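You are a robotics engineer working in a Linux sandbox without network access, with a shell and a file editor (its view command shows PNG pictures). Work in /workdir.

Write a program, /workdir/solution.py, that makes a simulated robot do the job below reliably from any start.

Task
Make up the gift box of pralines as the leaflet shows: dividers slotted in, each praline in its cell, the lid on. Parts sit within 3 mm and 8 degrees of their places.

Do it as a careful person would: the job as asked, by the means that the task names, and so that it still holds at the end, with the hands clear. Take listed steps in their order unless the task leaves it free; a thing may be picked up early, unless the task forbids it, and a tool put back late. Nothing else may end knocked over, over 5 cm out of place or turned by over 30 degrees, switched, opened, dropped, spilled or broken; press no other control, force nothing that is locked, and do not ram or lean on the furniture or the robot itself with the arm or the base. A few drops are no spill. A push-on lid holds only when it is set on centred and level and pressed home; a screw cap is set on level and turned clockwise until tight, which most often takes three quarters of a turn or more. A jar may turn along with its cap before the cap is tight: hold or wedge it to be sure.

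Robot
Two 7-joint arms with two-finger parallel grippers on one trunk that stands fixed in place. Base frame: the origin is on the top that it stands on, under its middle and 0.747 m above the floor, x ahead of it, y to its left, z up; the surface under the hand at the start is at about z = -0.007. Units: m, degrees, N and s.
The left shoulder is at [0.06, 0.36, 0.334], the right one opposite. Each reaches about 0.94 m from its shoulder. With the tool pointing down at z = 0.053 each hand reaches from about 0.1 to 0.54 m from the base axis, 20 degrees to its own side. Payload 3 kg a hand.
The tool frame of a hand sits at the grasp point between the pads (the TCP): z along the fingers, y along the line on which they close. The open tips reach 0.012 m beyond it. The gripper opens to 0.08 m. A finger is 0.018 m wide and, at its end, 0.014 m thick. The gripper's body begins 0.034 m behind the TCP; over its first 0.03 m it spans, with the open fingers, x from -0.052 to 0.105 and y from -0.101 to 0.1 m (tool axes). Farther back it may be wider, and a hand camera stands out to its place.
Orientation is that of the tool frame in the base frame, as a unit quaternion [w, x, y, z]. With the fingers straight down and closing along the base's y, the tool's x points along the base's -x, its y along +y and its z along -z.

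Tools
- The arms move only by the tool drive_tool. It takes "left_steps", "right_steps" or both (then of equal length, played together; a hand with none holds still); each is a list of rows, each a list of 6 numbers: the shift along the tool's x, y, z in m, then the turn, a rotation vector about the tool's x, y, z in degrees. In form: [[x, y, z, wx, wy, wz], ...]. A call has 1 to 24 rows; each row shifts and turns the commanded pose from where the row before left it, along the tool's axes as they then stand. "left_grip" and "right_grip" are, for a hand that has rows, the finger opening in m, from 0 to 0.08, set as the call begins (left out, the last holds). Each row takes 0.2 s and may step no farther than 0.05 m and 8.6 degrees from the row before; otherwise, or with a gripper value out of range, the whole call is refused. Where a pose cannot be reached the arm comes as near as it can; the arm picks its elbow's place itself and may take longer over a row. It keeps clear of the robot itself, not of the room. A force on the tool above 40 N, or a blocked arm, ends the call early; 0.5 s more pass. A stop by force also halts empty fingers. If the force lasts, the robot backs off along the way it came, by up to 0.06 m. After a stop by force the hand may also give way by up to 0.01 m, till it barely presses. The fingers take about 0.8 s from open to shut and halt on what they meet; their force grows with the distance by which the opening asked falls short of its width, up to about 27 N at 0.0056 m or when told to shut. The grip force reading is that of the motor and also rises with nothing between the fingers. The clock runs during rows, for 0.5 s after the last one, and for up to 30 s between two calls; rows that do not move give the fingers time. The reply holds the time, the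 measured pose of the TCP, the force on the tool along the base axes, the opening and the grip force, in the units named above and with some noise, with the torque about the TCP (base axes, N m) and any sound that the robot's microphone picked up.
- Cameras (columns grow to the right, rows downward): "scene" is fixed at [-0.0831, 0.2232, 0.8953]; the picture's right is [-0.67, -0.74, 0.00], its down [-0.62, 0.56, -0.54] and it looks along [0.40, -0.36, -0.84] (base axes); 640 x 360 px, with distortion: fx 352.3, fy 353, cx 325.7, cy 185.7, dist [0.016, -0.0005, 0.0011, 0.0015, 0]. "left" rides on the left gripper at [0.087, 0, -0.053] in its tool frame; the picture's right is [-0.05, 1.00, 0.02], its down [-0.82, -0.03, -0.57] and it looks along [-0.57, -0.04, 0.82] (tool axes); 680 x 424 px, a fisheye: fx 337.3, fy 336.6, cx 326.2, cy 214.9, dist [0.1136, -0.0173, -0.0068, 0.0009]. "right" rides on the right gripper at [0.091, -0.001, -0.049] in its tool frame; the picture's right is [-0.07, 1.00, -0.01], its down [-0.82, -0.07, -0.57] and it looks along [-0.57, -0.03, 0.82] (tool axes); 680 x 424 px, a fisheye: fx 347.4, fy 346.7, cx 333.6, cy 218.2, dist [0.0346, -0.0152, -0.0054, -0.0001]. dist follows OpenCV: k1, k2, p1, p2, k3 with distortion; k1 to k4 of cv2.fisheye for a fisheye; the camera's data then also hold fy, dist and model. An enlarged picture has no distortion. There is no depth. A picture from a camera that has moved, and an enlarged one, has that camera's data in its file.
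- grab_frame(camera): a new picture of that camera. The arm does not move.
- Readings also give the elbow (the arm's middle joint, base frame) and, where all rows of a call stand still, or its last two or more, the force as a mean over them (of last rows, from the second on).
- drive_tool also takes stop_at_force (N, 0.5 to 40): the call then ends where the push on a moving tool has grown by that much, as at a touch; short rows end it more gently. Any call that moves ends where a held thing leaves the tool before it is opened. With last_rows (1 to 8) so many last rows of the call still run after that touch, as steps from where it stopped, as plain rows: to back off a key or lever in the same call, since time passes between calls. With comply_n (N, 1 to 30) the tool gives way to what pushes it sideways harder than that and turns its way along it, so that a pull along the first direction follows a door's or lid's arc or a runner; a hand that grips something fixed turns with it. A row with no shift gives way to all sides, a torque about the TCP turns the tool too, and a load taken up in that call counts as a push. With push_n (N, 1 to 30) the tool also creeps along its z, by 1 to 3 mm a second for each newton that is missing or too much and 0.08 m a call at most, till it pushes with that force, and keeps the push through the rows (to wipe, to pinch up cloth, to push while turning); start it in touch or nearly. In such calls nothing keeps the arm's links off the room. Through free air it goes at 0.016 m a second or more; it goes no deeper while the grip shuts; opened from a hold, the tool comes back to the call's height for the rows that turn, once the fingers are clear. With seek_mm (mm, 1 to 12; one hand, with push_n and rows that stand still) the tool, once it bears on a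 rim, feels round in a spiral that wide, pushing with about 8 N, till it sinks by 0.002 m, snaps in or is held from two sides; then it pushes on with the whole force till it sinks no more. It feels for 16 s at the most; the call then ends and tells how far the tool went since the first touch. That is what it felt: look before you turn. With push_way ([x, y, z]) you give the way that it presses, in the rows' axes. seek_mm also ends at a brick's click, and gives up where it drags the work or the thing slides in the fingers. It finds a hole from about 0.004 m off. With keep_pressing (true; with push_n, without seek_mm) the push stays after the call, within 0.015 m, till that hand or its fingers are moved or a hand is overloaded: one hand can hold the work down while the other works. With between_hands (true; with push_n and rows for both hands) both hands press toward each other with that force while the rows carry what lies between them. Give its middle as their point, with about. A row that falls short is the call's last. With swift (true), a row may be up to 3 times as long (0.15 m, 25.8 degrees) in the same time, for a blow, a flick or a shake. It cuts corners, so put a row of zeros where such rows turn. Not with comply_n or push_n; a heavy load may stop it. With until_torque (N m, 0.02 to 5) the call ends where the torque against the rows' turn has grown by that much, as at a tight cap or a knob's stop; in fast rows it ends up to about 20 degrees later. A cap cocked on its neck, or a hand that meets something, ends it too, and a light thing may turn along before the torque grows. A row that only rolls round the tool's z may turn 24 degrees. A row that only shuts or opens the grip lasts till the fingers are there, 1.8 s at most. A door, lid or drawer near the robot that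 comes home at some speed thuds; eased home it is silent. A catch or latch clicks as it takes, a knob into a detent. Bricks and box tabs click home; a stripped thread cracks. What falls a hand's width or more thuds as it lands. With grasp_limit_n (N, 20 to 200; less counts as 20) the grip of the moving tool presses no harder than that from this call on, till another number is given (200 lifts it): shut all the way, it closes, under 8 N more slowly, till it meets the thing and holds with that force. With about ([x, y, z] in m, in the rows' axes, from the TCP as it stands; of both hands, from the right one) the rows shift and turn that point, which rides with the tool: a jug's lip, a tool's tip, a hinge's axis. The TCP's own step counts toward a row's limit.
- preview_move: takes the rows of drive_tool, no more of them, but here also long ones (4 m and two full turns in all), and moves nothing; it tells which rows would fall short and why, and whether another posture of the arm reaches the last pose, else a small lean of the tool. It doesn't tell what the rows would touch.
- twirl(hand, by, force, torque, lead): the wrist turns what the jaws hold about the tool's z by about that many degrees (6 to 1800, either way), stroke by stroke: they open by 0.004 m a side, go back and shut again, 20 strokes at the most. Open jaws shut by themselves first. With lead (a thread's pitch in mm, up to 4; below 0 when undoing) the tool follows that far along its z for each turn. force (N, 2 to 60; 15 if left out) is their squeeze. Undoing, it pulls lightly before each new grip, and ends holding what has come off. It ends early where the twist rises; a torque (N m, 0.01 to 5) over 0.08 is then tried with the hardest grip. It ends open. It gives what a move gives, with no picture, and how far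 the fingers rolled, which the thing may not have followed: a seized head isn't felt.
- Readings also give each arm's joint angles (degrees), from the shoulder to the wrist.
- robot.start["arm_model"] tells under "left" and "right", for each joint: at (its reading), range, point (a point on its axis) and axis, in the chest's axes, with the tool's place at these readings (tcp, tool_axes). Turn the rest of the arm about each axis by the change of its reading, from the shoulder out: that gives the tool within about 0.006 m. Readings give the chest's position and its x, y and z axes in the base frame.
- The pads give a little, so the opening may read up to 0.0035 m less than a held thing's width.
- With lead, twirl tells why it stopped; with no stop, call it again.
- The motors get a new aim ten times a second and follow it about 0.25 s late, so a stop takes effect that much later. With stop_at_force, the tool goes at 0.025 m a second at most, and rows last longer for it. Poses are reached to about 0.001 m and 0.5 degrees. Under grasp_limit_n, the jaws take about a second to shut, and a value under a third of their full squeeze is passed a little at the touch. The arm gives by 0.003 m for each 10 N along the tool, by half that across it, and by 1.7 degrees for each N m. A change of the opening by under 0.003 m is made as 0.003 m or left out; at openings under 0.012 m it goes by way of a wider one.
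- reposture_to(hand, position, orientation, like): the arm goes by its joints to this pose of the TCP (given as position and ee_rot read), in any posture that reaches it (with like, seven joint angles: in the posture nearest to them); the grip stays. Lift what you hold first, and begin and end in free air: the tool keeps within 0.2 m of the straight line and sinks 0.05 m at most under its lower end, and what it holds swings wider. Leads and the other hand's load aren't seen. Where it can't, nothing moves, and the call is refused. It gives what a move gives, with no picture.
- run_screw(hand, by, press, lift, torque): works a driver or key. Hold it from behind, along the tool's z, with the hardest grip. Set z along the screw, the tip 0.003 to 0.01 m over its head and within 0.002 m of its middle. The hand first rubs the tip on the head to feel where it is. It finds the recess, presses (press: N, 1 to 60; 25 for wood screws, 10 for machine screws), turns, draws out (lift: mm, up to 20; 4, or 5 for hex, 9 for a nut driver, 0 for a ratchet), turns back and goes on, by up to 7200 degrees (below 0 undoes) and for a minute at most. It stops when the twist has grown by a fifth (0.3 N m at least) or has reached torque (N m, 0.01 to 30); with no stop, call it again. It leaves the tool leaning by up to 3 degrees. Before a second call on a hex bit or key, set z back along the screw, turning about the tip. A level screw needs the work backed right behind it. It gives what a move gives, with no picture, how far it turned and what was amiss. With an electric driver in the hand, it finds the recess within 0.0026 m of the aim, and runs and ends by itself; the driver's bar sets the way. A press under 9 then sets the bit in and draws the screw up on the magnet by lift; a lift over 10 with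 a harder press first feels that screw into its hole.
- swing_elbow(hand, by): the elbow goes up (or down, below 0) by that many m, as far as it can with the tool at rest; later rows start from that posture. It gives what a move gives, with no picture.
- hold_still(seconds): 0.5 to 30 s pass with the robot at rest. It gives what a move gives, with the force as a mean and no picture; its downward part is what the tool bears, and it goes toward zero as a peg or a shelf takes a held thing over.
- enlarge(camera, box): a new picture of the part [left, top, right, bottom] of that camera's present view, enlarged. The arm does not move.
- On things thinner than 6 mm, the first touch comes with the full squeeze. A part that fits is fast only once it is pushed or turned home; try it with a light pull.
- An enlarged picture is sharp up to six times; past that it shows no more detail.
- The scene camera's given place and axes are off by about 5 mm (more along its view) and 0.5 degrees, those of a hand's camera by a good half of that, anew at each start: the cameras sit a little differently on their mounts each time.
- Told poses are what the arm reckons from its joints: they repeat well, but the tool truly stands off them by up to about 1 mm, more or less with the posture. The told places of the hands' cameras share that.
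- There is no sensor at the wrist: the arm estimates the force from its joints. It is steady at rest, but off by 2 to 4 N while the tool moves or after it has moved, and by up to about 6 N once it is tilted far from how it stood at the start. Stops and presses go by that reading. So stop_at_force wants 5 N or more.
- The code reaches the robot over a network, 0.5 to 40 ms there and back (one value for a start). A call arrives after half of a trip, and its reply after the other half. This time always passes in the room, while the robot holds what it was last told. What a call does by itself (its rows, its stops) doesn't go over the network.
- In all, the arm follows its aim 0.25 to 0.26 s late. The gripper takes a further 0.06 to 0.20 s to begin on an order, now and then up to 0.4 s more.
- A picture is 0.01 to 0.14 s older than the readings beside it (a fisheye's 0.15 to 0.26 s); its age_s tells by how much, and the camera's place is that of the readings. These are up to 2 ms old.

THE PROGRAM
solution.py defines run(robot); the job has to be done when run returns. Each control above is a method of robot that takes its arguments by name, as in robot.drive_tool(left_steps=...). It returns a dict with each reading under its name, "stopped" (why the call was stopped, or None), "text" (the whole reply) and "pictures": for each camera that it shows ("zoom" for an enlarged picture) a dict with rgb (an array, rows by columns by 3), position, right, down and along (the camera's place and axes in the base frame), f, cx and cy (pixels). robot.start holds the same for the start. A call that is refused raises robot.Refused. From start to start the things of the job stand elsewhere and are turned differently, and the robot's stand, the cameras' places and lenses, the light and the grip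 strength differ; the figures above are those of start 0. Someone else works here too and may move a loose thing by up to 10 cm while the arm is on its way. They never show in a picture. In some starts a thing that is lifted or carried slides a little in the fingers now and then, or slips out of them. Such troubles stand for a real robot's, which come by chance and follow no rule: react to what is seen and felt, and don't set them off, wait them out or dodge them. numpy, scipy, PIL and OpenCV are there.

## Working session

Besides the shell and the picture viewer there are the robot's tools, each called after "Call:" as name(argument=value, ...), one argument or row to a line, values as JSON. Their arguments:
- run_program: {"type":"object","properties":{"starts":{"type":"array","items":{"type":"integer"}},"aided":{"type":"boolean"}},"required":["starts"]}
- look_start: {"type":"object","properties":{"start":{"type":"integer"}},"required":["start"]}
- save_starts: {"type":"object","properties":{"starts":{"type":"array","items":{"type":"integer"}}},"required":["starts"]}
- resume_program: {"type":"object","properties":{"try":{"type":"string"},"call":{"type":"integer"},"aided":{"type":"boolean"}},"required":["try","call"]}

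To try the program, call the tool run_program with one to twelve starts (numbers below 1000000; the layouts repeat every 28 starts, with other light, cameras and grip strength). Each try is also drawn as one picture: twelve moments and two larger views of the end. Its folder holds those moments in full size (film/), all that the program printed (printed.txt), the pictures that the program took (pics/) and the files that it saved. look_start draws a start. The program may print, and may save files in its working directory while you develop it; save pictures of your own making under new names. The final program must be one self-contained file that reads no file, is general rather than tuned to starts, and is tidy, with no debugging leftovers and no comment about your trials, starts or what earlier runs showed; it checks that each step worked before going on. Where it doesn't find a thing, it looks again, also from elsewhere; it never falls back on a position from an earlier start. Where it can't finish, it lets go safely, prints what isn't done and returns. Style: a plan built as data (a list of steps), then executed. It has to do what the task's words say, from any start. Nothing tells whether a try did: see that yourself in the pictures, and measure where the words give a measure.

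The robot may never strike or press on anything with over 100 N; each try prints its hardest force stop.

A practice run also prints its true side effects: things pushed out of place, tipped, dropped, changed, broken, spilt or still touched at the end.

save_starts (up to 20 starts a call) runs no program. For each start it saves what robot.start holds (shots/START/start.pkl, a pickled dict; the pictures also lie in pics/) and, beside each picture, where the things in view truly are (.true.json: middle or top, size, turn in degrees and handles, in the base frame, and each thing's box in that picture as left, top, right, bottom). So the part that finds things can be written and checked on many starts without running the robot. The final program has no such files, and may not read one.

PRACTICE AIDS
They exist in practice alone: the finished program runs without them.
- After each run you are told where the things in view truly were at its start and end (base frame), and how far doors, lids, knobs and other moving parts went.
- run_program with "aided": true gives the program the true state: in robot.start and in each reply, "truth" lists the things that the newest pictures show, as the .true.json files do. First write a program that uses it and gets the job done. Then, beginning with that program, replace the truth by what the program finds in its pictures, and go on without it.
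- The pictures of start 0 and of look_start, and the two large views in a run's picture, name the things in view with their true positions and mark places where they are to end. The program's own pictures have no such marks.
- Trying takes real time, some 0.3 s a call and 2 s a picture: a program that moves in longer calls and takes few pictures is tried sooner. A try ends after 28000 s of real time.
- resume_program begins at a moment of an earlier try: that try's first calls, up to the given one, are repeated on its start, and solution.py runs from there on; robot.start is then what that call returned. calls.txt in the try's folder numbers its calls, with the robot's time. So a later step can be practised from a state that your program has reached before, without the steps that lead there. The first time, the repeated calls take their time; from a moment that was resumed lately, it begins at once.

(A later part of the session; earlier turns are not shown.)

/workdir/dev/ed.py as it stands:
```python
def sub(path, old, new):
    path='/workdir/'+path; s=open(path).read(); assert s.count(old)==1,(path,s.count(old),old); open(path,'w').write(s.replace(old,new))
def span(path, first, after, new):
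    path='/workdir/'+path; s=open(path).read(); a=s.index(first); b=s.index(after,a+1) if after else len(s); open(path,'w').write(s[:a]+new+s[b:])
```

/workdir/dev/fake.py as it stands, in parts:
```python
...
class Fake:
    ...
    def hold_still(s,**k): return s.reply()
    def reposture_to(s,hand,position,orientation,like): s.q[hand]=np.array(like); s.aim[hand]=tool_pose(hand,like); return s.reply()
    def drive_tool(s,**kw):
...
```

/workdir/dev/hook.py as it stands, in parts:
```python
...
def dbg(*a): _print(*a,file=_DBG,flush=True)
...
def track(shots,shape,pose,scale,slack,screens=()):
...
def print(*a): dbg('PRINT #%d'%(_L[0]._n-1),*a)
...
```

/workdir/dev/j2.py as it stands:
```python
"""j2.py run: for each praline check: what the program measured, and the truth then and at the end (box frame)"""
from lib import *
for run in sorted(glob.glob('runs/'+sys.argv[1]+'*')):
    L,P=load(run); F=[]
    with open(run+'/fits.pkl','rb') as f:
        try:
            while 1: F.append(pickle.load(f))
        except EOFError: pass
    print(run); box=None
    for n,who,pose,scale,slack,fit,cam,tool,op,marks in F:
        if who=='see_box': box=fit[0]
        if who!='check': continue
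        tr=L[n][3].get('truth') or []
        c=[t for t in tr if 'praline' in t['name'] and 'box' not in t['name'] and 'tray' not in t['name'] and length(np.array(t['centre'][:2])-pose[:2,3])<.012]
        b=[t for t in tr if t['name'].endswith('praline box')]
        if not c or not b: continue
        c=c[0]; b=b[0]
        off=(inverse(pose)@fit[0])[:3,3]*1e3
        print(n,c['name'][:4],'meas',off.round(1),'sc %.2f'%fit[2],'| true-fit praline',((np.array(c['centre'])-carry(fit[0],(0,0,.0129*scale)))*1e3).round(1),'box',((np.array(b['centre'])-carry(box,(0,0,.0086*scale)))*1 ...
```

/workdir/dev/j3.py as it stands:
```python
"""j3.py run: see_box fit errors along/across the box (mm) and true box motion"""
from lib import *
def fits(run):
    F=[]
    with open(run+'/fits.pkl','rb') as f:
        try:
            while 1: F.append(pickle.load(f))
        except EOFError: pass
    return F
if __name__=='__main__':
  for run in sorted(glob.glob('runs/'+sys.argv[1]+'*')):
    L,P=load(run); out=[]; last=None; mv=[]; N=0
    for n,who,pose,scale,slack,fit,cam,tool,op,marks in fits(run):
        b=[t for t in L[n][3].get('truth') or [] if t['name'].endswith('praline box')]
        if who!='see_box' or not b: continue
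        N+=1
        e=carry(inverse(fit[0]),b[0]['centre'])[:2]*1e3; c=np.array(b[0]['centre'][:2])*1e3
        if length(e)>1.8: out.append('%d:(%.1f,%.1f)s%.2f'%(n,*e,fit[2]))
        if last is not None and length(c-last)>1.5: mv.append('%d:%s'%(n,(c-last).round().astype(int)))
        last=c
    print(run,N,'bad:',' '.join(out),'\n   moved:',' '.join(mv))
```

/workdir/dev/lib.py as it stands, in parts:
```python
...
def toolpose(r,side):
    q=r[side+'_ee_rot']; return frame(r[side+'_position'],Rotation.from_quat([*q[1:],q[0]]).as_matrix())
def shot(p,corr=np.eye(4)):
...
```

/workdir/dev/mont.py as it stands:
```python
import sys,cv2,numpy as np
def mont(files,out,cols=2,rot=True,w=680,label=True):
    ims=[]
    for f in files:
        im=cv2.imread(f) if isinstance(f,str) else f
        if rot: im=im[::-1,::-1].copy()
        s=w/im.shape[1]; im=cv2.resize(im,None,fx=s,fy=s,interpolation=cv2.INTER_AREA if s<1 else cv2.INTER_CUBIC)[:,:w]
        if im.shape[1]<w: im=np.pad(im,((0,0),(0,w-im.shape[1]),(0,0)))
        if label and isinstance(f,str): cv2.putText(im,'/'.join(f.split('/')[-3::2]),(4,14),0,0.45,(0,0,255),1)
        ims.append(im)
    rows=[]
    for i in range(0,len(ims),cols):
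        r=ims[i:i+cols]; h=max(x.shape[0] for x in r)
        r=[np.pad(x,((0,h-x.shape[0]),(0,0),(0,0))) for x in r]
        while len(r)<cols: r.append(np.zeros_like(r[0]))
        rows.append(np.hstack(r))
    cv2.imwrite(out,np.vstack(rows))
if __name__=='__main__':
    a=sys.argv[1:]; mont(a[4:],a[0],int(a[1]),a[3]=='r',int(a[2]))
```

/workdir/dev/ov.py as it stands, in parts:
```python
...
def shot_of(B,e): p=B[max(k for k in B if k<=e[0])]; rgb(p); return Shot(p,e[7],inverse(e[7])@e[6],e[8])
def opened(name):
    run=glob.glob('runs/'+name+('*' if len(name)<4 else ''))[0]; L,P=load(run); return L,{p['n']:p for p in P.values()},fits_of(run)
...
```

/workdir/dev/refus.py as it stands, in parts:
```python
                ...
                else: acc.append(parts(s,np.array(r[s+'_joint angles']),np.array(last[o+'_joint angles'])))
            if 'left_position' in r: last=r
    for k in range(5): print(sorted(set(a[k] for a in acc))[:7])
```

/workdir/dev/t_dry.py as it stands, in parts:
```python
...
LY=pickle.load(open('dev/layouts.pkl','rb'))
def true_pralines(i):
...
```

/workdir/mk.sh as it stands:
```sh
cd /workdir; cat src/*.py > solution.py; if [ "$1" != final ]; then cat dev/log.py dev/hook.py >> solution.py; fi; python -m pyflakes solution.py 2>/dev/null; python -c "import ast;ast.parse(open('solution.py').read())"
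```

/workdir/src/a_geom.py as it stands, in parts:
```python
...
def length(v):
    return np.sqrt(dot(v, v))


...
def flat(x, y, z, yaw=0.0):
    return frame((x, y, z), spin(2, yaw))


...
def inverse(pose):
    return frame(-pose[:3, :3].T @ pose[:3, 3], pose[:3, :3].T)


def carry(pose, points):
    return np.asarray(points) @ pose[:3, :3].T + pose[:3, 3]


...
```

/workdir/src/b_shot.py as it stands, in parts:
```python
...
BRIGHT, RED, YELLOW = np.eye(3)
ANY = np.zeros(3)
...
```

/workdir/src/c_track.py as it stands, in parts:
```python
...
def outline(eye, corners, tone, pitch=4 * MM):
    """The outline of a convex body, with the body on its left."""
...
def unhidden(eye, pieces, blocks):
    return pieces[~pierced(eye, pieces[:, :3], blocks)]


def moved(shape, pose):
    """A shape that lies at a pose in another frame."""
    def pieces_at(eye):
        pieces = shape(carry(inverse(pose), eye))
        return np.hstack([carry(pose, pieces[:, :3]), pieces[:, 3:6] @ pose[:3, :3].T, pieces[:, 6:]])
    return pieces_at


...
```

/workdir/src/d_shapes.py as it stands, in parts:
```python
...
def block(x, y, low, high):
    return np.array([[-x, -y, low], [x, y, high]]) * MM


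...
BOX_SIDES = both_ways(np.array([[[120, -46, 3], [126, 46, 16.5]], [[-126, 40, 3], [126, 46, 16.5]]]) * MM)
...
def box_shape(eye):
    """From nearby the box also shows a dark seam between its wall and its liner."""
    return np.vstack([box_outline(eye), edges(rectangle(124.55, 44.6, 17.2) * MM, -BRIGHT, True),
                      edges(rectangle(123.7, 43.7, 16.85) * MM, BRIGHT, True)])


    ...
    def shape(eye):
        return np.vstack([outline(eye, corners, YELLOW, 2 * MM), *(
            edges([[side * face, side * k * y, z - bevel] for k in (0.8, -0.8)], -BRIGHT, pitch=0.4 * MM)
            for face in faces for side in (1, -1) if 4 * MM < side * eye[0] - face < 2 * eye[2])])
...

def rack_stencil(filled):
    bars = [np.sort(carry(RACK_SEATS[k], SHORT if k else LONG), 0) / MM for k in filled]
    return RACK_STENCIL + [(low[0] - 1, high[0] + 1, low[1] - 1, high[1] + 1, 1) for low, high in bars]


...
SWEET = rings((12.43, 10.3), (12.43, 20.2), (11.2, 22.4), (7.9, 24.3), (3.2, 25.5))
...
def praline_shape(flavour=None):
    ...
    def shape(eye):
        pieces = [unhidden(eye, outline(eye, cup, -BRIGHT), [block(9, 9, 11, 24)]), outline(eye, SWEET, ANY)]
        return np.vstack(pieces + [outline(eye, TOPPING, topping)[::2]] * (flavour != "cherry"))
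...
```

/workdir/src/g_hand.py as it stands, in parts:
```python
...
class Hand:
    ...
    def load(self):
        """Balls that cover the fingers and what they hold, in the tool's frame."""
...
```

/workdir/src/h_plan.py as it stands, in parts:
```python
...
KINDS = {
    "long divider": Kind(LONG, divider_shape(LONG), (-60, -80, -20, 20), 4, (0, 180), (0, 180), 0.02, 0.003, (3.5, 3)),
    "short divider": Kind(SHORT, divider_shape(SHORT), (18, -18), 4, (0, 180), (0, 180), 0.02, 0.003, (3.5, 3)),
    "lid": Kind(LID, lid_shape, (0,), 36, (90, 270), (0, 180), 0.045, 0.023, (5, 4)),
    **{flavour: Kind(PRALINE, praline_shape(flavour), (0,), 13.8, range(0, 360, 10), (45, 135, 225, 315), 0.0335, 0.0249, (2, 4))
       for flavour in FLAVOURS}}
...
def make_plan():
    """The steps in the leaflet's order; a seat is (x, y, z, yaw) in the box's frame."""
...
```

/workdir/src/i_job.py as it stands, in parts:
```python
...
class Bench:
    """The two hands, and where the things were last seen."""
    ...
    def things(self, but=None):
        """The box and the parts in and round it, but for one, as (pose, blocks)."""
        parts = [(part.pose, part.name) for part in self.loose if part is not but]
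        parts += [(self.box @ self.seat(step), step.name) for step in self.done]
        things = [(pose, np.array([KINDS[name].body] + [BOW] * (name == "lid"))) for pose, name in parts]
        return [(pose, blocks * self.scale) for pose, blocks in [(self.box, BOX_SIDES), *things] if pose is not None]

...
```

View /workdir/v/a.png

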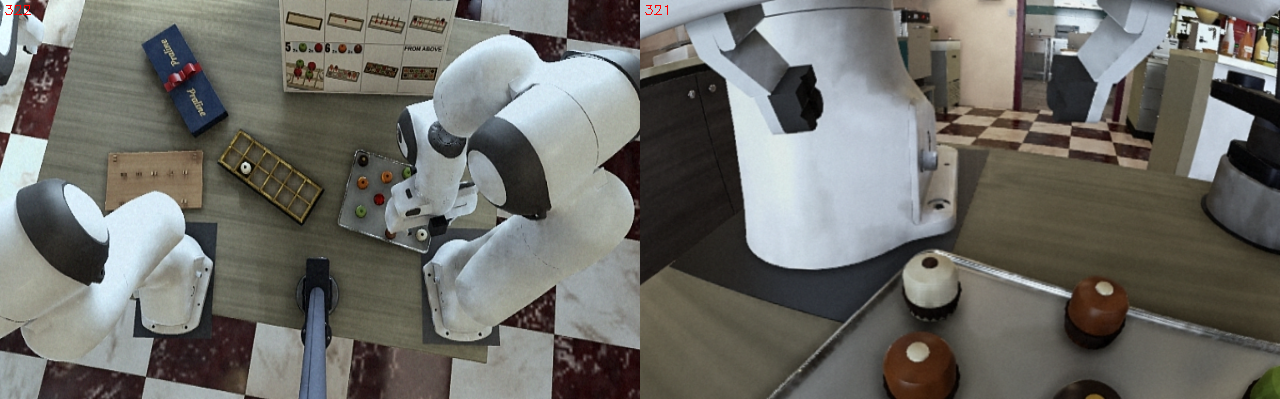

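```bash
cd /workdir; cat dev/probe_prev.py | head -40; cat > dev/y.py <<'E'
from lib import *
from t_dry import true_pralines, LY
out=[]
for i in range(28):
    P=np.array([c for n,c in true_pralines(i)])
    d=np.sort(length(P[:,:2]-[.06,-.36]))
    out.append('%d:%d,%d/p%d'%(i,d[0]*1e3,d[1]*1e3,length(P[:,:2]).min()*1e3))
print(' '.join(out))
L,P=load('runs/033_start32')
print([t for t in L[0][3]['truth'] if 'tray' in t['name']])
for n in (247,266,305): print([(k,v) for k,v in L[n][3].items() if 'reach' in k])
L,P=load(glob.glob('runs/023*')[0])
seen=set()
for n,name,kw,r in L:
    if name=='preview_move':
        t=r.get('text','')
        k=''.join(c for c in t if c.isalpha())[-60:]
        if k not in seen and len(seen)<3: seen.add(k); print(list(r),t[:420])
E
python dev/y.py | head -c 3500
```

```text
C=[(24, 3, 'right', 42, 0, 25, [[-0.7161771337114434, -0.28599020110150325, -0.6366316973123337, 0.15909965682086674], [-0.2101971726459742, 0.9582188850974915, -0.1939941155142573, 0.24314144123468193], [0.6655129313247787, -0.005115966814027248, -0.7463687862732861, 0.019993430136590263], [0.0, 0.0, 0.0, 1.0]], [-154.20163640781988, -77.68496311610348, -120.10598318627397, 87.9152630129846, -29.337700195570903, 69.23193273072354, 70.0]), (24, 3, 'left', 42, 0, 25, [[-0.7161771337114434, -0.28599020110150325, -0.6366316973123337, 0.15909965682086674], [-0.2101971726459742, 0.9582188850974915, -0.1939941155142573, 0.24314144123468193], [0.6655129313247787, -0.005115966814027248, -0.7463687862732861, 0.019993430136590263], [0.0, 0.0, 0.0, 1.0]], [-76.9563516418186, -32.81911443562629, 121.16473347120163, 168.85680015939505, 75.83884322363744, 65.69446590165046, -20.0]), (11, 3, 'right', 22, 0, 25, [[-0.8907272320846744, -0.28599020110150325, -0.35329110220425347, 0.15740459719919928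], [-0.26387062723800614, 0.9582188850974915, -0.11040317170961025, 0.24263702561353445], [0.3701044313484989, -0.005115966814027248, -0.9289760690027283, 0.020272921386243065], [0.0, 0.0, 0.0, 1.0]], [-147.40109029259386, -60.92736873975834, -131.01346694548522, 100.37765305628406, -32.24587336417994, 51.54762667461242, 76.0]), (11, 3, 'left', 22, 0, 25, [[-0.8907272320846744, -0.28599020110150325, -0.35329110220425347, 0.15740459719919928], [-0.26387062723800614, 0.9582188850974915, -0.11040317170961025, 0.24263702561353445], [0.3701044313484989, -0.005115966814027248, -0.9289760690027283, 0.020272921386243065], [0.0, 0.0, 0.0, 1.0]], [-18.1363111332174, 36.04472181079026, 55.97374730271125, 162.9986777302758, 126.70176935235128, -15.024883710056884, -74.0]), (8, 3, 'right', -18, 180, -25, [[0.9132018068100543, 0.28599020110150314, -0.29029651205754087, 0.1570276992888591], [0.27092918760077517, -0.9582188850974915, -0.09172755065139583, 0.24252435595089064], [-0.3044007807888083, 0.005115966814027247, -0.9525303100367576, 0.0202390882211284], [0.0, 0.0, 0.0, 1.0]], [30.627910947058922, 62.310673281447876, 51.71729215295177, 101.66474542833453, -40.84443986487361, 51.4095473043771, -98.0]), (8, 3, 'left', -18, 180, -25, [[0.9132018068100543, 0.28599020110150314, -0.29029651205754087, 0.1570276992888591], [0.27092918760077517, -0.9582188850974915, -0.09172755065139583, 0.24252435595089064], [-0.3044007807888083, 0.005115966814027247, -0.9525303100367576, 0.0202390882211284], [0.0, 0.0, 0.0, 1.0]], [-5.02307603024872, 28.873230539267233, 44.05891885612824, 161.27371064829978, 145.7892346097437, -9.362126876117912, 88.0]), (-5, 3, 'left', 0, 180, -25, [[0.958213084692762, 0.28599020110150314, 0.006106488148135497, 0.15525680354475335], [0.28601434132593945, -0.9582188850974915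, -0.0035163615299659513, 0.2419907571978992], [0.004845707324066908, 0.005115966814027247, -0.9999751726938461, 0.019291941304341774], [0.0, 0.0, 0.0, 1.0]], [14.250543960444352, 15.9916041239028, 14.806235620477965, 169.81545788969595, -144.701071979375, 6.980547874488764, 10.0]), (-5, 3, 'left', 0, 0, 25, [[-0.958213084692762, -0.28599020110150325, 0.006106488148135731, 0.15525680354475335], [-0.28601434132593956, 0.9582188850974915, -0.003516361529965881, 0.2419907571978992], [-0.004845707324067152, -0.005115966814027248, -0.9999751726938461, 0.019291941304341774], [0.0, 0.0, 0.0, 1.0]], [29.83253526582569, 16.044382775268808, 6.337623770773295, 167.56308601412294, -155.40701874874526, 4.305435269402096, -152.0]), (17, 5, 'left', -18, 0, -25, [[-0.7952420697835124, -0.5470706267712125, 0.2613499182524991, 0.09938055758395925], [-0.5184662603231722, 0.8370797099162176, 0.17461470772270535, 0.1938381322731555], [-0.3142972913547616, 0.00335984683190727, -0.9493186630822794, 0.02239174176972377], [0.0, 0.0, 0.0, 1.0]], [138.89675846796524, 31.899525939689408, -54.3537452966255, 161.7063285668084, -130.1133230479611, -12.777588851562626, -110.0]), (14, 5, 'left', 22, 180, 18, [[0.7750740513596368, 0.5470706267712124, 0.31618656554811425, 0.10517026023025362], [0.5050227962964511, -0.8370797099162177, 0.2103557331462454, 0.19762588008259477], [0.3797528013456549, -0.003359846831907271, -0.9250818997793621, 0.021418309884988752], [0.0, 0.0, 0.0, 1.0]], [145.5974255389826, 38.218499185203335, -57.823915053963646, 160.9833694872057, -126.78616480596918, -16.628821042365615, 70.0]), (13, 5, 'right', -18, 0, -18, [[-0.7952420697835124, -0.5470706267712125, 0.2613499182524991, 0.10549977323779926], [-0.5184662603231722, 0.8370797099162176, 0.17461470772270535, 0.19784135156381452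], [-0.3142972913547616, 0.00335984683190727, -0.9493186630822794, 0.0213885711997467], [0.0, 0.0, 0.0, 1.0]], [159.2313830070044, 75.80070932234007, -64.49967446126738, 121.29790079851118, 87.11359442613912, 42.917415855254205, 10.0]), (11, 5, 'left', 42, 180, 18, [[0.6201891921588719, 0.5470706267712124, 0.5622091205712326, 0.10369182718737342], [0.40262029700838503, -0.8370797099162177, 0.3703976993495787, 0.19666085076114476], [0.6732475490978083, -0.003359846831907271, -0.7394095273007107, 0.02112043114294889], [0.0, 0.0, 0.0, 1.0]], [19.85820119587699, -54.95981917439877, 127.52347955025618, 169.50210102129313, 61.88195333177865, 45.13852909964908, -74.0]), (7, 5, 'left', 0, 180, 25, [[0.8370817187181803, 0.5470706267712124, 0.0028152285822315637, 0.10093523365195252], [0.5470496275136626, -0.8370797099162177, 0.00585357017076674, 0.19485790979942566], [0.005558887027132893, -0.003359846831907271, -0.9999789048796408, 0.021463882530298115], [0.0, 0.0, 0.0, 1.0]], [46.08973639107554, 15.658980129072518, 8.946672433597877, 167.7447542568591, -138.043985924234, 4.086998152692232, 46.0]), (7, 5, 'left', 0, 0, -25, [[-0.8370817187181802, -0.5470706267712125, 0.0028152285822317684, 0.10093523365195253], [-0.5470496275136627, 0.8370797099162176, 0.0058535701707668735, 0.19485790979942566], [-0.005558887027133138, 0.00335984683190727, -0.9999789048796408, 0.021463882530298115], [0.0, 0.0, 0.0, 1.0]], [90.8026424322019, 16.659794846847156, -1.4723053880345462, 164.21961993618334, 154.55487532868267, 0.5986240546177442, -32.0]), (5, 5, 'right', 22, 180, 18, [[0.7750740513596368, 0.5470706267712124, 0.31618656554811425, 0.10517026023025362], [0.5050227962964511, -0.8370797099162177, 0.2103557331462454, 0.19762588008259477], [0.3797528013456549, -0.003359846831907271, -0.9250818997793621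, 0.021418309884988752], [0.0, 0.0, 0.0, 1.0]], [-154.59399915169686, -63.95808206883111, -117.0614005981124, 122.57524793023049, -103.83613105791386, 62.641976947415344, -62.0]), (2, 5, 'right', 42, 180, -18, [[0.6201891921588719, 0.5470706267712124, 0.5622091205712326, 0.13514696651474917], [0.40262029700838503, -0.8370797099162177, 0.3703976993495787, 0.21721741276417245], [0.6732475490978083, -0.003359846831907271, -0.7394095273007107, 0.021329318234894187], [0.0, 0.0, 0.0, 1.0]], [73.07120462111179, 37.41922483214719, 14.018497559599222, 119.82859954590364, -101.49290619992985, 39.679384297726386, -38.0]), (-1, 5, 'right', 42, 0, 25, [[-0.6239567033754068, -0.5470706267712125, -0.5580248754643895, 0.14798170901999122], [-0.4104539029238438, 0.8370797099162176, -0.3616975985836304, 0.22560098381784566], [0.6649854328385536, 0.00335984683190727, -0.7468487701950025, 0.022458358131326843], [0.0, 0.0, 0.0, 1.0]], [-153.8431338071252, -84.84258510325081, -112.2113521889342, 83.53551964730084, -41.833599999426895, 84.08020926568474, 64.0]), (-1, 5, 'left', 42, 0, 25, [[-0.6239567033754068, -0.5470706267712125, -0.5580248754643895, 0.14798170901999122], [-0.4104539029238438, 0.8370797099162176, -0.3616975985836304, 0.22560098381784566], [0.6649854328385536, 0.00335984683190727, -0.7468487701950025, 0.022458358131326843], [0.0, 0.0, 0.0, 1.0]], [-16.141625997766944, 45.07292794405262, 18.569857404408435, 150.5781849681679, -156.53061957678983, -23.226757148635272, -170.0]), (23, 13, 'right', 22, 180, 25, [[0.689031883787493, 0.6691306063588581, 0.2783869514867491, 0.14655556947967588], [0.6204070948124178, -0.7431448254773944, 0.25066073699841535, 0.19983593463828342], [0.3746065934159119, 0.0, -0.9271838545667874, 0.020691636573231535], [0.0, 0.0, 0.0, 1.0]], [-159.97822964667313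, -63.9655568110592, -118.10696720071546, 122.60464330324793, -106.43495470729147, 56.87846694472128, -74.0]), (23, 13, 'left', 22, 180, 25, [[0.689031883787493, 0.6691306063588581, 0.2783869514867491, 0.14655556947967588], [0.6204070948124178, -0.7431448254773944, 0.25066073699841535, 0.19983593463828342], [0.3746065934159119, 0.0, -0.9271838545667874, 0.020691636573231535], [0.0, 0.0, 0.0, 1.0]], [-56.37634161478046, -34.40034025764839, 137.94392260175567, 153.9518586741625, -159.7500220007496, -13.580103688923884, 106.0]), (22, 13, 'right', -18, 0, -25, [[-0.7067727288213004, -0.6691306063588582, 0.22964438035431928, 0.14684802490647048], [-0.6363810234301194, 0.7431448254773942, 0.20677272882130052, 0.2000992626873461], [-0.3090169943749475, 0.0, -0.9510565162951535, 0.02065970958345845], [0.0, 0.0, 0.0, 1.0]], [58.6005902239186, 37.16237946489491, 19.20388514390951, 121.84141177097995, -73.53879762461446, 21.403420638209496, 100.0]), (22, 13, 'left', -18, 0, -25, [[-0.7067727288213004, -0.6691306063588582, 0.22964438035431928, 0.14684802490647048], [-0.6363810234301194, 0.7431448254773942, 0.20677272882130052, 0.2000992626873461], [-0.3090169943749475, 0.0, -0.9510565162951535, 0.02065970958345845], [0.0, 0.0, 0.0, 1.0]], [122.1090147675424, 30.949966237430903, -51.72082299598387, 160.0672296707196, -134.97202599572205, -10.708482183786003, -110.0]), (18, 13, 'right', 42, 0, 25, [[-0.5522642316338269, -0.6691306063588582, -0.4972609476841366, 0.1871635112882742], [-0.49726094768413676, 0.7431448254773942, -0.44773576836617324, 0.23639948967335667], [0.6691306063588581, 0.0, -0.7431448254773944, 0.020403575108788777], [0.0, 0.0, 0.0, 1.0]], [33.03325022092621, 85.05591114757364, 65.81191580842841, 69.64390596993965, -41.92703449398914, 94.4736982383846, 52.0]), (18,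 13, 'left', 42, 0, 25, [[-0.5522642316338269, -0.6691306063588582, -0.4972609476841366, 0.1871635112882742], [-0.49726094768413676, 0.7431448254773942, -0.44773576836617324, 0.23639948967335667], [0.6691306063588581, 0.0, -0.7431448254773944, 0.020403575108788777], [0.0, 0.0, 0.0, 1.0]], [-16.20127499118949, 43.95725056515275, 10.268762752490659, 148.87389217974123, -144.3468269506979, -27.80615288583519, -182.0]), (14, 13, 'left', 0, 180, 25, [[0.7431448254773944, 0.6691306063588581, -9.100899318238094e-17, 0.1482258911885964], [0.6691306063588581, -0.7431448254773944, -8.194486552889032e-17, 0.2013398990602739], [-1.2246467991473532e-16, 0.0, -1.0, 0.01972152380952381], [0.0, 0.0, 0.0, 1.0]], [83.87463702424394, 16.75452371651202, -4.6970043995105035, 164.990914780679, 141.35621241994363, 2.1663266291295997, -200.0]), (14, 13, 'left', 0, 0, -25, [[-0.7431448254773942, -0.6691306063588582, 9.100899318238092e-17, 0.1482258911885964], [-0.6691306063588582, 0.7431448254773942, 8.194486552889033e-17, 0.2013398990602739], [-1.2246467991473532e-16, 0.0, -1.0, 0.01972152380952381], [0.0, 0.0, 0.0, 1.0]], [45.59063865883194, 17.2263244325778, 0.9576060671228702, 163.2572474712444, -149.49351261164804, 0.5586353658235765, -122.0]), (13, 13, 'right', 42, 180, 18, [[0.5522642316338269, 0.6691306063588581, 0.4972609476841367, 0.15027589312039177], [0.4972609476841367, -0.7431448254773944, 0.4477357683661731, 0.20318572909048085], [0.6691306063588581, 0.0, -0.7431448254773944, 0.01943595606116973], [0.0, 0.0, 0.0, 1.0]], [-76.06669340246623, -38.16949425302366, 157.98677249752464, 120.00853857375269, -109.66241426258841, 17.456204796707425, -26.0]), (13, 13, 'right', 22, 0, 25, [[-0.6890318837874929, -0.6691306063588582, -0.278386951486749, 0.18585026731108986], [-0.6204070948124178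, 0.7431448254773942, -0.2506607369984154, 0.2352170394851501], [0.3746065934159119, 0.0, -0.9271838545667874, 0.020691636573231535], [0.0, 0.0, 0.0, 1.0]], [-157.96273031460973, -84.61878854847893, -108.0179426533175, 90.60549886651765, -63.80565935080966, 80.89136931816165, 64.0]), (22, 18, 'right', -18, 135, 0, [[0.6486189844400476, -0.7313537016191705, -0.21074908339515652, 0.0809440645507086], [-0.6955587036414935, -0.6819983600624985, 0.22600072269934826, -0.07838632302400798], [-0.3090169943749475, 0.0, -0.9510565162951535, 0.023102757202506076], [0.0, 0.0, 0.0, 1.0]], [-128.20029919170588, -19.380581006034078, -146.53782468106277, 155.55823328021663, 137.89001688742292, 4.803923278615727, -188.0]), (22, 18, 'left', -18, 135, 0, [[0.6486189844400476, -0.7313537016191705, -0.21074908339515652, 0.0809440645507086], [-0.6955587036414935, -0.6819983600624985, 0.22600072269934826, -0.07838632302400798], [-0.3090169943749475, 0.0, -0.9510565162951535, 0.023102757202506076], [0.0, 0.0, 0.0, 1.0]], [10.590251066096346, 64.12285829114168, 65.11059848067471, 131.83009423474962, -63.447888243976706, 57.561841158135394, -104.0]), (20, 18, 'right', 42, 315, 0, [[-0.5068235522645145, 0.7313537016191706, -0.4563459762043663, 0.08241764590756386], [0.5435017189520249, 0.6819983600624984, 0.48937114582723107, -0.07996654556277527], [0.6691306063588581, 0.0, -0.7431448254773944, 0.022846622727836403], [0.0, 0.0, 0.0, 1.0]], [-6.668139334207427, 48.133948648748685, 57.96639649723483, 155.11215164864038, 143.71560610439963, 4.763092865760754, -56.0]), (20, 18, 'left', 42, 315, 0, [[-0.5068235522645145, 0.7313537016191706, -0.4563459762043663, 0.08241764590756386], [0.5435017189520249, 0.6819983600624984, 0.48937114582723107, -0.07996654556277527], [0.6691306063588581, 0.0, -0.7431448254773944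, 0.022846622727836403], [0.0, 0.0, 0.0, 1.0]], [-145.17573368901444, -47.18174417578152, -136.8415268916132, 120.27305234878945, -11.263316967173296, 61.54498191988378, 40.0]), (-2, 18, 'right', 0, 135, 0, [[0.6819983600624985, -0.7313537016191705, -8.352071086742828e-17, 0.07967957005033766], [-0.7313537016191706, -0.6819983600624985, 8.956499697324857e-17, -0.07703031868781189], [-1.2246467991473532e-16, 0.0, -1.0, 0.022164571428571436], [0.0, 0.0, 0.0, 1.0]], [90.12852788420516, 15.509968147122434, -15.504366420309028, 169.28607919435711, -43.98943306652495, -5.907358956502961, -14.0]), (-2, 18, 'left', 0, 135, 0, [[0.6819983600624985, -0.7313537016191705, -8.352071086742828e-17, 0.07967957005033766], [-0.7313537016191706, -0.6819983600624985, 8.956499697324857e-17, -0.07703031868781189], [-1.2246467991473532e-16, 0.0, -1.0, 0.022164571428571436], [0.0, 0.0, 0.0, 1.0]], [4.48965116756539, 72.66700552325274, 70.11401371825819, 138.85783468989777, -93.09349781974805, 64.02411992774574, -86.0]), (29, 20, 'right', -18, 135, 0, [[0.7976231086694529, -0.5446390350150272, -0.25916345817722514, 0.12288396951861427], [-0.5179825032797459, -0.838670567945424, 0.1683027176196155, -0.05419826253445428], [-0.3090169943749475, 0.0, -0.9510565162951535, 0.023174757202506075], [0.0, 0.0, 0.0, 1.0]], [-158.74486928390036, -33.58843552020934, -123.49305030690729, 150.8892290332294, 111.8369359010041, -10.864863052689671, -188.0]), (29, 20, 'left', -18, 135, 0, [[0.7976231086694529, -0.5446390350150272, -0.25916345817722514, 0.12288396951861427], [-0.5179825032797459, -0.838670567945424, 0.1683027176196155, -0.05419826253445428], [-0.3090169943749475, 0.0, -0.9510565162951535, 0.023174757202506075], [0.0, 0.0, 0.0, 1.0]], [-158.434871266934, -37.55703071313403, -132.193464381906, 140.26936247587568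, -32.50733435354982, 33.00796848118409, -116.0]), (26, 20, 'right', 42, 315, 0, [[-0.6232536928488293, 0.5446390350150273, -0.5611801456646495, 0.12469606964353881], [0.40474568062441896, 0.8386705679454239, 0.36443464774630857, -0.05537505411521444], [0.6691306063588581, 0.0, -0.7431448254773944, 0.0229186227278364], [0.0, 0.0, 0.0, 1.0]], [126.99467095993187, 32.39560240941053, -56.54399784467896, 159.40213115207067, 102.41531188875649, 67.35344486371906, 10.0]), (26, 20, 'left', 42, 315, 0, [[-0.6232536928488293, 0.5446390350150273, -0.5611801456646495, 0.12469606964353881], [0.40474568062441896, 0.8386705679454239, 0.36443464774630857, -0.05537505411521444], [0.6691306063588581, 0.0, -0.7431448254773944, 0.0229186227278364], [0.0, 0.0, 0.0, 1.0]], [-152.6498164377728, -42.73897620934455, -138.28775012347336, 127.1856390847155, -4.167506006666372, 54.74717310985929, 40.0]), (3, 20, 'right', 0, 135, 0, [[0.838670567945424, -0.5446390350150272, -1.0270752265734564e-16, 0.12132898876955092], [-0.5446390350150272, -0.838670567945424, 6.669904509218562e-17, -0.05318844622873659], [-1.2246467991473532e-16, 0.0, -1.0, 0.02223657142857143], [0.0, 0.0, 0.0, 1.0]], [63.4989611265941, 16.772257939947742, 1.6301443673703386, 162.91618632330812, -55.94151198433656, 0.5677383819328696, -26.0]), (3, 20, 'left', 0, 135, 0, [[0.838670567945424, -0.5446390350150272, -1.0270752265734564e-16, 0.12132898876955092], [-0.5446390350150272, -0.838670567945424, 6.669904509218562e-17, -0.05318844622873659], [-1.2246467991473532e-16, 0.0, -1.0, 0.02223657142857143], [0.0, 0.0, 0.0, 1.0]], [69.86018142013202, 38.412275385833986, 16.674827928884884, 116.59869044457365, 157.67457140072497, -27.99034706803215, 70.0]), (-7, 20, 'right', 42, 225, 0, [[0.40474568062441896, 0.838670567945424, 0.36443464774630857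, 0.11914238088307307], [0.6232536928488294, -0.5446390350150273, 0.5611801456646495, -0.05655552710272449], [0.6691306063588581, 0.0, -0.7431448254773944, 0.0229186227278364], [0.0, 0.0, 0.0, 1.0]], [7.743328894427374, 33.25372133804765, 57.65176444832929, 169.12437899931385, -153.17640954857745, 57.72824509263674, -32.0]), (-7, 20, 'left', 42, 225, 0, [[0.40474568062441896, 0.838670567945424, 0.36443464774630857, 0.11914238088307307], [0.6232536928488294, -0.5446390350150273, 0.5611801456646495, -0.05655552710272449], [0.6691306063588581, 0.0, -0.7431448254773944, 0.0229186227278364], [0.0, 0.0, 0.0, 1.0]], [23.932109295606583, 77.54074965761143, 71.10426542780998, 118.11385809542085, -75.93703094823627, 108.09546789338498, 16.0]), (-8, 20, 'right', 42, 45, 0, [[-0.40474568062441885, -0.838670567945424, -0.3644346477463085, 0.12351559665602878], [-0.6232536928488294, 0.5446390350150272, -0.5611801456646495, -0.049821365354748695], [0.6691306063588581, 0.0, -0.7431448254773944, 0.0229186227278364], [0.0, 0.0, 0.0, 1.0]], [-60.15136258450117, -34.59338438739017, 138.00508299884208, 138.5883764439969, 37.59035238548398, 65.84742006437722, -14.0]), (-8, 20, 'left', 42, 45, 0, [[-0.40474568062441885, -0.838670567945424, -0.3644346477463085, 0.12351559665602878], [-0.6232536928488294, 0.5446390350150272, -0.5611801456646495, -0.049821365354748695], [0.6691306063588581, 0.0, -0.7431448254773944, 0.0229186227278364], [0.0, 0.0, 0.0, 1.0]], [-39.38042546371479, -42.06437422310699, 122.40038765574697, 151.70970272319616, 127.69662753083708, 64.0682891097253, 34.0]), (43, 0, 'right', -18, 0, -25, [[-0.47552825814757665, 0.8660254037844387, 0.15450849718747373, 0.13133118602125846], [0.823639103546332, 0.4999999999999999, -0.26761656732981753, -0.19540773775512896], [-0.3090169943749475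, 0.0, -0.9510565162951535, 0.015249423869172739], [0.0, 0.0, 0.0, 1.0]], [117.88482612056711, 33.947928856665655, -45.3187222254331, 155.52213530277092, -138.91511346018285, -16.574685127831373, -86.0]), (37, 0, 'right', 22, 180, 18, [[0.4635919272833935, -0.8660254037844388, 0.18730329670795587, 0.1347610838908022], [-0.8029647720336145, -0.4999999999999998, -0.3244188263233282, -0.201348495129951], [0.3746065934159119, 0.0, -0.9271838545667874, 0.014245160382755345], [0.0, 0.0, 0.0, 1.0]], [119.49825930206728, 37.286447995011564, -42.95653199056862, 152.5034785231664, -146.92719618498307, -18.955819501183356, 106.0]), (35, 0, 'left', 22, 180, 25, [[0.4635919272833935, -0.8660254037844388, 0.18730329670795587, 0.13113441722413555], [-0.8029647720336145, -0.4999999999999998, -0.3244188263233282, -0.1950669242011679], [0.3746065934159119, 0.0, -0.9271838545667874, 0.015281350858945823], [0.0, 0.0, 0.0, 1.0]], [48.35393910577887, 40.783483606632615, 28.885939651516463, 122.2248790072602, -96.45506413337654, 21.275475143293903, -80.0]), (30, 0, 'left', -18, 0, -18, [[-0.47552825814757665, 0.8660254037844387, 0.15450849718747373, 0.1349578526879251], [0.823639103546332, 0.4999999999999999, -0.26761656732981753, -0.20168930868391208], [-0.3090169943749475, 0.0, -0.9510565162951535, 0.014213233392982264], [0.0, 0.0, 0.0, 1.0]], [-127.20859200324519, -40.10324764745182, -156.01690159221047, 121.30166246374644, -82.16435996375463, 18.168637708633682, 88.0]), (26, 0, 'right', 0, 180, 25, [[0.4999999999999998, -0.8660254037844388, -6.123233995736764e-17, 0.1322582370043833], [-0.8660254037844388, -0.4999999999999998, 1.0605752387249072e-16, -0.19701343715910785], [-1.2246467991473532e-16, 0.0, -1.0, 0.014311238095238099], [0.0, 0.0, 0.0, 1.0]], [93.33395324771408, 18.124169611125655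, -8.114042672480382, 165.21829878702997, 141.54781432191567, 4.048750633339381, -176.0]), (26, 0, 'right', 0, 0, -25, [[-0.4999999999999999, 0.8660254037844387, 6.123233995736765e-17, 0.13225823700438327], [0.8660254037844387, 0.4999999999999999, -1.0605752387249069e-16, -0.19701343715910785], [-1.2246467991473532e-16, 0.0, -1.0, 0.014311238095238099], [0.0, 0.0, 0.0, 1.0]], [105.43610747703873, 18.20404940801277, -15.998625486141462, 167.24327618689395, 133.99353241007975, 6.8738355131697375, 16.0]), (23, 0, 'right', 42, 180, -18, [[0.371572412738697, -0.8660254037844388, 0.3345653031794289, 0.15252894042340195], [-0.6435822975543768, -0.4999999999999998, -0.5794841035564565, -0.23212332538600833], [0.6691306063588581, 0.0, -0.7431448254773944, 0.013957098918312587], [0.0, 0.0, 0.0, 1.0]], [-7.45387208180108, -50.30275669518727, 129.58400683838678, 169.57008613255022, 58.857360222963905, 42.55638763085287, -68.0]), (23, 0, 'left', 42, 180, -18, [[0.371572412738697, -0.8660254037844388, 0.3345653031794289, 0.15252894042340195], [-0.6435822975543768, -0.4999999999999998, -0.5794841035564565, -0.23212332538600833], [0.6691306063588581, 0.0, -0.7431448254773944, 0.013957098918312587], [0.0, 0.0, 0.0, 1.0]], [29.825251982537324, 56.117788807836625, 49.69187512868228, 121.00211792579398, -135.16151901952662, 45.02632161476427, -62.0]), (6, 0, 'right', 22, 0, -25, [[-0.4635919272833936, 0.8660254037844387, -0.18730329670795592, 0.13338205678463103], [0.8029647720336144, 0.4999999999999999, 0.3244188263233282, -0.1989599501170478], [0.3746065934159119, 0.0, -0.9271838545667874, 0.015281350858945823], [0.0, 0.0, 0.0, 1.0]], [1.613394626875304, 21.778518413849955, 45.429836095746936, 168.391665369992, 147.95767494447335, 11.30839207766094, -44.0]), (-1, 0, 'left', 0, 180, 25, [[0.4999999999999998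, -0.8660254037844388, -6.123233995736764e-17, 0.1322582370043833], [-0.8660254037844388, -0.4999999999999998, 1.0605752387249072e-16, -0.19701343715910785], [-1.2246467991473532e-16, 0.0, -1.0, 0.014311238095238099], [0.0, 0.0, 0.0, 1.0]], [55.81315583258141, 39.163307436792344, 24.034761254312222, 120.27204460785295, -34.17312414352671, 27.25365970568464, -134.0]), (41, 23, 'right', 42, 0, 25, [[-0.655623154637095, -0.4766508184770734, -0.5856298116974917, 0.1924918016187622], [-0.35486336002675345, 0.8790923313333194, -0.31822738521609345, 0.23789130048612345], [0.6665060200885109, -0.0008186794764823284, -0.7454991984903058, 0.02443875756178439], [0.0, 0.0, 0.0, 1.0]], [-150.0139375535047, -77.29829843595775, -122.02876380656278, 78.26362846465071, -29.264985003281367, 81.36335409549923, 58.0]), (41, 23, 'left', 42, 0, 25, [[-0.655623154637095, -0.4766508184770734, -0.5856298116974917, 0.1924918016187622], [-0.35486336002675345, 0.8790923313333194, -0.31822738521609345, 0.23789130048612345], [0.6665060200885109, -0.0008186794764823284, -0.7454991984903058, 0.02443875756178439], [0.0, 0.0, 0.0, 1.0]], [60.7043237928474, 15.782818944168762, -32.24030754902966, 168.31010937589332, 63.45952448771504, 48.2298493262316, -8.0]), (31, 23, 'right', 22, 0, 25, [[-0.8163814325614172, -0.4766508184770734, -0.32607568724776786, 0.19093732511469402], [-0.4423026567061944, 0.8790923313333194, -0.17766550836217906, 0.2370487134858637], [0.37133504606973256, -0.0008186794764823284, -0.928498580141243, 0.02472058648824649], [0.0, 0.0, 0.0, 1.0]], [18.913349886767087, 84.6378755467326, 72.07295865101102, 93.34514606566839, -63.18007617680041, 76.07631679959022, 76.0]), (31, 23, 'left', 22, 0, 25, [[-0.8163814325614172, -0.4766508184770734, -0.32607568724776786, 0.19093732511469402], [-0.4423026567061944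, 0.8790923313333194, -0.17766550836217906, 0.2370487134858637], [0.37133504606973256, -0.0008186794764823284, -0.928498580141243, 0.02472058648824649], [0.0, 0.0, 0.0, 1.0]], [156.54189926226036, -36.18791364335888, -127.4733850792479, 156.73699345711364, 140.82579977130797, -16.36690773111779, -86.0]), (28, 23, 'right', -18, 180, -25, [[0.8371386585389815, 0.4766508184770733, -0.2683334932964773, 0.1905914832267667], [0.4536185490338148, -0.8790923313333195, -0.14637925045376357, 0.23686116425261033], [-0.30566170573366086, 0.000818679476482328, -0.9521398276576312, 0.0246872721606732], [0.0, 0.0, 0.0, 1.0]], [-159.12029805336067, -76.56242988115042, -114.06364109662996, 96.65683191770972, -59.17220902782941, 68.34285474761316, -104.0]), (28, 23, 'left', -18, 180, -25, [[0.8371386585389815, 0.4766508184770733, -0.2683334932964773, 0.1905914832267667], [0.4536185490338148, -0.8790923313333195, -0.14637925045376357, 0.23686116425261033], [-0.30566170573366086, 0.000818679476482328, -0.9521398276576312, 0.0246872721606732], [0.0, 0.0, 0.0, 1.0]], [-0.7504748609264779, 26.678692841147978, 14.759305640508776, 156.50041396055434, -154.38434591785028, -12.116075669483706, 16.0]), (18, 23, 'left', 0, 180, -25, [[0.8790857858346893, 0.4766508184770733, 0.003489754796934769, 0.18896484258105345], [0.4766505529850419, -0.8790923313333195, 0.0009609006207019685, 0.23597830702839928], [0.003525830747551742, 0.000818679476482328, -0.9999934491192701, 0.023742555282959966], [0.0, 0.0, 0.0, 1.0]], [30.015727381010016, 15.998888699255733, -0.2633489407092137, 163.98282111300816, -149.77035848703247, 0.14790578024872048, 28.0]), (18, 23, 'left', 0, 0, 25, [[-0.8790857858346892, -0.4766508184770734, 0.003489754796934984, 0.18896484258105345], [-0.476650552985042, 0.8790923313333194, 0.0009609006207020852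, 0.23597830702839928], [-0.0035258307475519867, -0.0008186794764823284, -0.9999934491192701, 0.023742555282959966], [0.0, 0.0, 0.0, 1.0]], [26.66792565656889, 15.736787646105626, 1.165575814697791, 164.7876098680793, -145.7415266180335, 0.8136798751827996, -158.0]), (7, 23, 'left', -18, 0, 25, [[-0.8349818714620726, -0.4766508184770734, 0.27497140137627163, 0.18733165385873018], [-0.45302467979041017, 0.8790923313333194, 0.14820699204742507, 0.2350936467976032], [-0.31236823434928684, -0.0008186794764823284, -0.9499607444170647, 0.0246741976612298], [0.0, 0.0, 0.0, 1.0]], [122.30667715262325, 29.489771200289873, -33.78867698804604, 164.02509596283534, 151.2852926723093, 0.11544376014711588, -32.0]), (6, 23, 'right', 22, 180, -25, [[0.8137668622487441, 0.4766508184770733, 0.33254697585599785, 0.18698558913607144], [0.4415827372899295, -0.8790923313333195, 0.1794473714448953, 0.23490603620702125], [0.37787323275586304, 0.000818679476482328, -0.92585698125064, 0.024704736894902872], [0.0, 0.0, 0.0, 1.0]], [-73.78171218207974, -41.87105027157675, 153.67902783318166, 120.4192689445945, -11.0257131821229, 9.297747431426373, -110.0])]
def run(robot):
    robot=Logged(robot); job=Job(robot); out=[]
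    for hand in job.hands: hand.move(raised(hand.pose, max(HIGH - hand.pose[2, 3], 0)))
    job.take_up(job.hands[1]); job.take_up(job.hands[0])
    for c in C:
        hand=job.hands[c[2]=='right']; T=np.array(c[6]); W=[hand.aim,frame((.4,T[1,3]*.7,.2),T[:3,:3]),raised(T,.05),T]
        try: robot.preview_move(**{c[2]+'_steps':[step_of(inverse(a)@b).tolist() for a,b in zip(W,W[1:])]})
        except robot.Refused: pass
0:288,296/p513 1:182,218/p178 2:164,190/p194 3:230,276/p482 4:126,166/p206 5:276,295/p481 6:161,161/p395 7:186,224/p430 8:287,317/p241 9:187,200/p274 10:140,179/p183 11:239,303/p343 12:206,236/p366 13:146,149/p120 14:180,216/p318 15:166,217/p178 16:249,251/p545 17:215,260/p447 18:273,278/p419 19:166,191/p363 20:290,291/p494 21:160,160/p389 22:157,192/p486 23:333,347/p510 24:244,251/p516 25:230,233/p414 26:171,173/p401 27:169,203/p300
[]
[('left hand out of reach, approached as far as the arm can', "row 8 (row 8: the arm would meet the robot's body; short by 0.011 m and 2.0 degrees)")]
[('right hand out of reach, approached as far as the arm can', "row 1 (row 1: the arm would meet the robot's body; short by 0.018 m and 0.0 degrees)")]
[('right hand out of reach, approached as far as the arm can', "row 5 (row 5: the arm would meet the robot's body; short by 0.008 m and 3.0 degrees)")]
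['stopped', 'text', 'right hand would fall short', 'truth', 'pictures'] right hand would fall short: row 2, 3 (row 2: the arm would meet the robot's body; short by 0.018 m and 0.0 degrees; no clear posture reaches the last pose from here; it does with the tool turned by [5.0, 12.0, -7.0] degrees about the base axes)
['stopped', 'text', 'right hand would fall short', 'truth', 'pictures'] right hand would fall short: row 1, 2, 3 (row 1: the arm would meet the robot's body; short by 0.223 m and 47.0 degrees; no clear posture reaches the last pose from here)
['stopped', 'text', 'left hand would fall short', 'truth', 'pictures'] left hand would fall short: row 2, 3 (row 2: joint 4 at its end (1 is at the shoulder); short by 0.082 m and 0.0 degrees; no clear posture reaches the last pose from here)
```

```bash
cd /workdir
cat > dev/y.py <<'E'
from lib import *
L,P=load('runs/033_start41'); last=None; out=[]
for n,name,kw,r in L:
    if 'left_position' not in r: continue
    if name=='reposture_to' and last and 330<n<380:
        s=kw['hand']; out.append('%d:%dmm/%.1fs'%(n,1e3*length(np.subtract(r[s+'_position'],last[s+'_position'])),r['t']-last['t']))
    last=r
print(' '.join(out))
for n in (758,762,*range(767,775)):
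    for t in L[n][3].get('truth') or []:
        if 'lid' in t['name']: print(n,t['centre'],t['yaw'],t['tilt'],L[n][3].get('t'))
print([(n,L[n][3].get('t')) for n in (761,763)])
print([t for t in L[40][3]['truth'] if 'tray' in t['name']][:1],[t for n in range(60) for t in L[n][3].get('truth') or [] if 'tray' in t['name']][:1])
E
python dev/y.py | head -c 1800; grep -A3 -E 'find_pralines' runs/033_start41/dbg.txt | cut -c1-60 | head -8
```

```text
335:83mm/1.2s 336:217mm/1.5s 337:70mm/0.9s 346:308mm/7.2s 347:263mm/1.3s 348:37mm/0.8s 350:151mm/1.7s 351:62mm/1.0s 352:56mm/0.9s 353:87mm/1.0s 354:122mm/1.3s 355:73mm/1.2s 356:58mm/1.1s 357:77mm/1.1s 358:100mm/1.2s 368:195mm/1.7s 369:136mm/1.4s 378:80mm/7.4s 379:64mm/1.4s
[(761, 970.3), (763, 972.0)]
[] []
#31 find_pralines  cpu 11
   #59 calibrate p [396.4 598.5 359.3] yaw 179.96 tilt [-0.0
   #59 calibrate p [396.4 598.5 359.3] yaw 179.97 tilt [-0.0
   #59 calibrate p [396.4 598.5 359.3] yaw 179.97 tilt [-0.0
--
#304 find_pralines  cpu 47
#317 pick white cpu 51
#317 choose white cpu 51
```

```bash
cd /workdir/dev; python - <<'E'
from ed import *
sub('src/d_shapes.py','''def rack_stencil(''','''def divided_box_shape(dividers):
    return lambda eye: np.vstack([box_shape(eye), *(unhidden(eye, shape(eye), BOX_SIDES) for shape in dividers)])


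def rack_stencil(''')
sub('src/d_shapes.py','''outline(eye, SWEET, ANY)]''','''outline(eye, SWEET, RED if flavour == "cherry" else ANY)]''')
E
cd ..; sh mk.sh; cat > dev/t_box.py <<'E'
"""offline: see_box and check fits against the truth"""
from ov import *
import re
from multiprocessing import Pool
PLAN=make_plan()
def states(run):
    T=open(glob.glob('runs/'+run)[0]+'/dbg.txt').read(); starts=[int(n) for n in re.findall(r'^#(\d+) check',T,re.M)]; bad=[int(n) for n in re.findall(r'^!! #(\d+) check',T,re.M)]
    ok=[n for n in starts if not any(0<=b-n<12 for b in bad)]
    return lambda n: sum(k<n-12 for k in ok)
def bench(box,scale,k):
    j=Bench.__new__(Bench); j.box,j.scale,j.loose,j.done=box,scale,[],PLAN[:k]; return j
def one(run):
    L,B,F=opened(run); count=states(run); rows=[]; prs=[]
    for e in F:
        n,who,pose,scale=e[:4]; tr=L[n][3].get('truth') or []
        b=[t for t in tr if t['name'].endswith('praline box')]
        if not b or who not in('see_box','check'): continue
        k=count(n); s=shot_of(B,e)
        if who=='see_box':
            j=bench(pose,scale,k); held=[x for x in F if x[0]==n and x[1]=='see_held']
            scr=j.things()[1:]+([(s.tool,[block(13,13,0,26)])] if held and 5<k<18 else [])
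            f=track([s],divided_box_shape([moved(KINDS[d.name].shape,flat(*d.seat)) for d in j.done[:6]]),pose,scale,e[4],scr)
            rows.append([n,k,*carry(inverse(e[5][0]),b[0]['centre'])*1e3-[0,0,8.6*scale],e[5][2],*carry(inverse(f.pose),b[0]['centre'])*1e3-[0,0,8.6*scale],f.score]); box=f.pose
        elif 5<k<18:
            seat=box@j.seat(PLAN[k]); c=[t for t in tr if t['name']==PLAN[k].name+' praline' and length(np.array(t['centre'][:2])-seat[:2,3])<.012]
            prs.append((run,n,k,box,scale,carry(inverse(seat),c[0]['centre'])*1e3-rows[-1][6:9] if c else None))
    return np.array(rows),prs
if __name__=='__main__':
    R=Pool(2).map(one,[r[5:] for a in sys.argv[1:] for r in sorted(glob.glob('runs/'+a+'*'))]); A=np.vstack([r[0] for r in R]); pickle.dump(sum((r[1] for r in R),[]),open('dev/prs.pkl','wb'))
    for lo,hi in((0,5),(6,17),(18,18)):
        a=A[(A[:,1]>=lo)&(A[:,1]<=hi)]
        if len(a):
            for c in(2,6): print(lo,len(a),'rms',np.sqrt((a[:,c:c+3]**2).mean(0)).round(2),'max',np.abs(a[:,c:c+3]).max(0).round(1),'score',np.percentile(a[:,c+3],[0,10,50]).round(2))
E
python dev/t_box.py 033 | head -c 2000
```

```text
0 76 rms [0.64 0.82 0.7 ] max [1.4 1.8 1.5] score [0.61 0.72 0.8 ]
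0 76 rms [0.67 0.81 0.81] max [2.  1.8 1.9] score [0.52 0.67 0.74]
6 111 rms [1.04 0.68 0.66] max [5.  1.9 1.4] score [0.67 0.71 0.8 ]
6 111 rms [0.68 0.69 0.75] max [2.2 2.  2.6] score [0.57 0.63 0.71]
18 4 rms [0.46 0.36 0.42] max [0.8 0.5 0.6] score [0.83 0.83 0.86]
18 4 rms [1.21 0.48 0.64] max [2.2 0.8 0.9] score [0.22 0.25 0.36]
```

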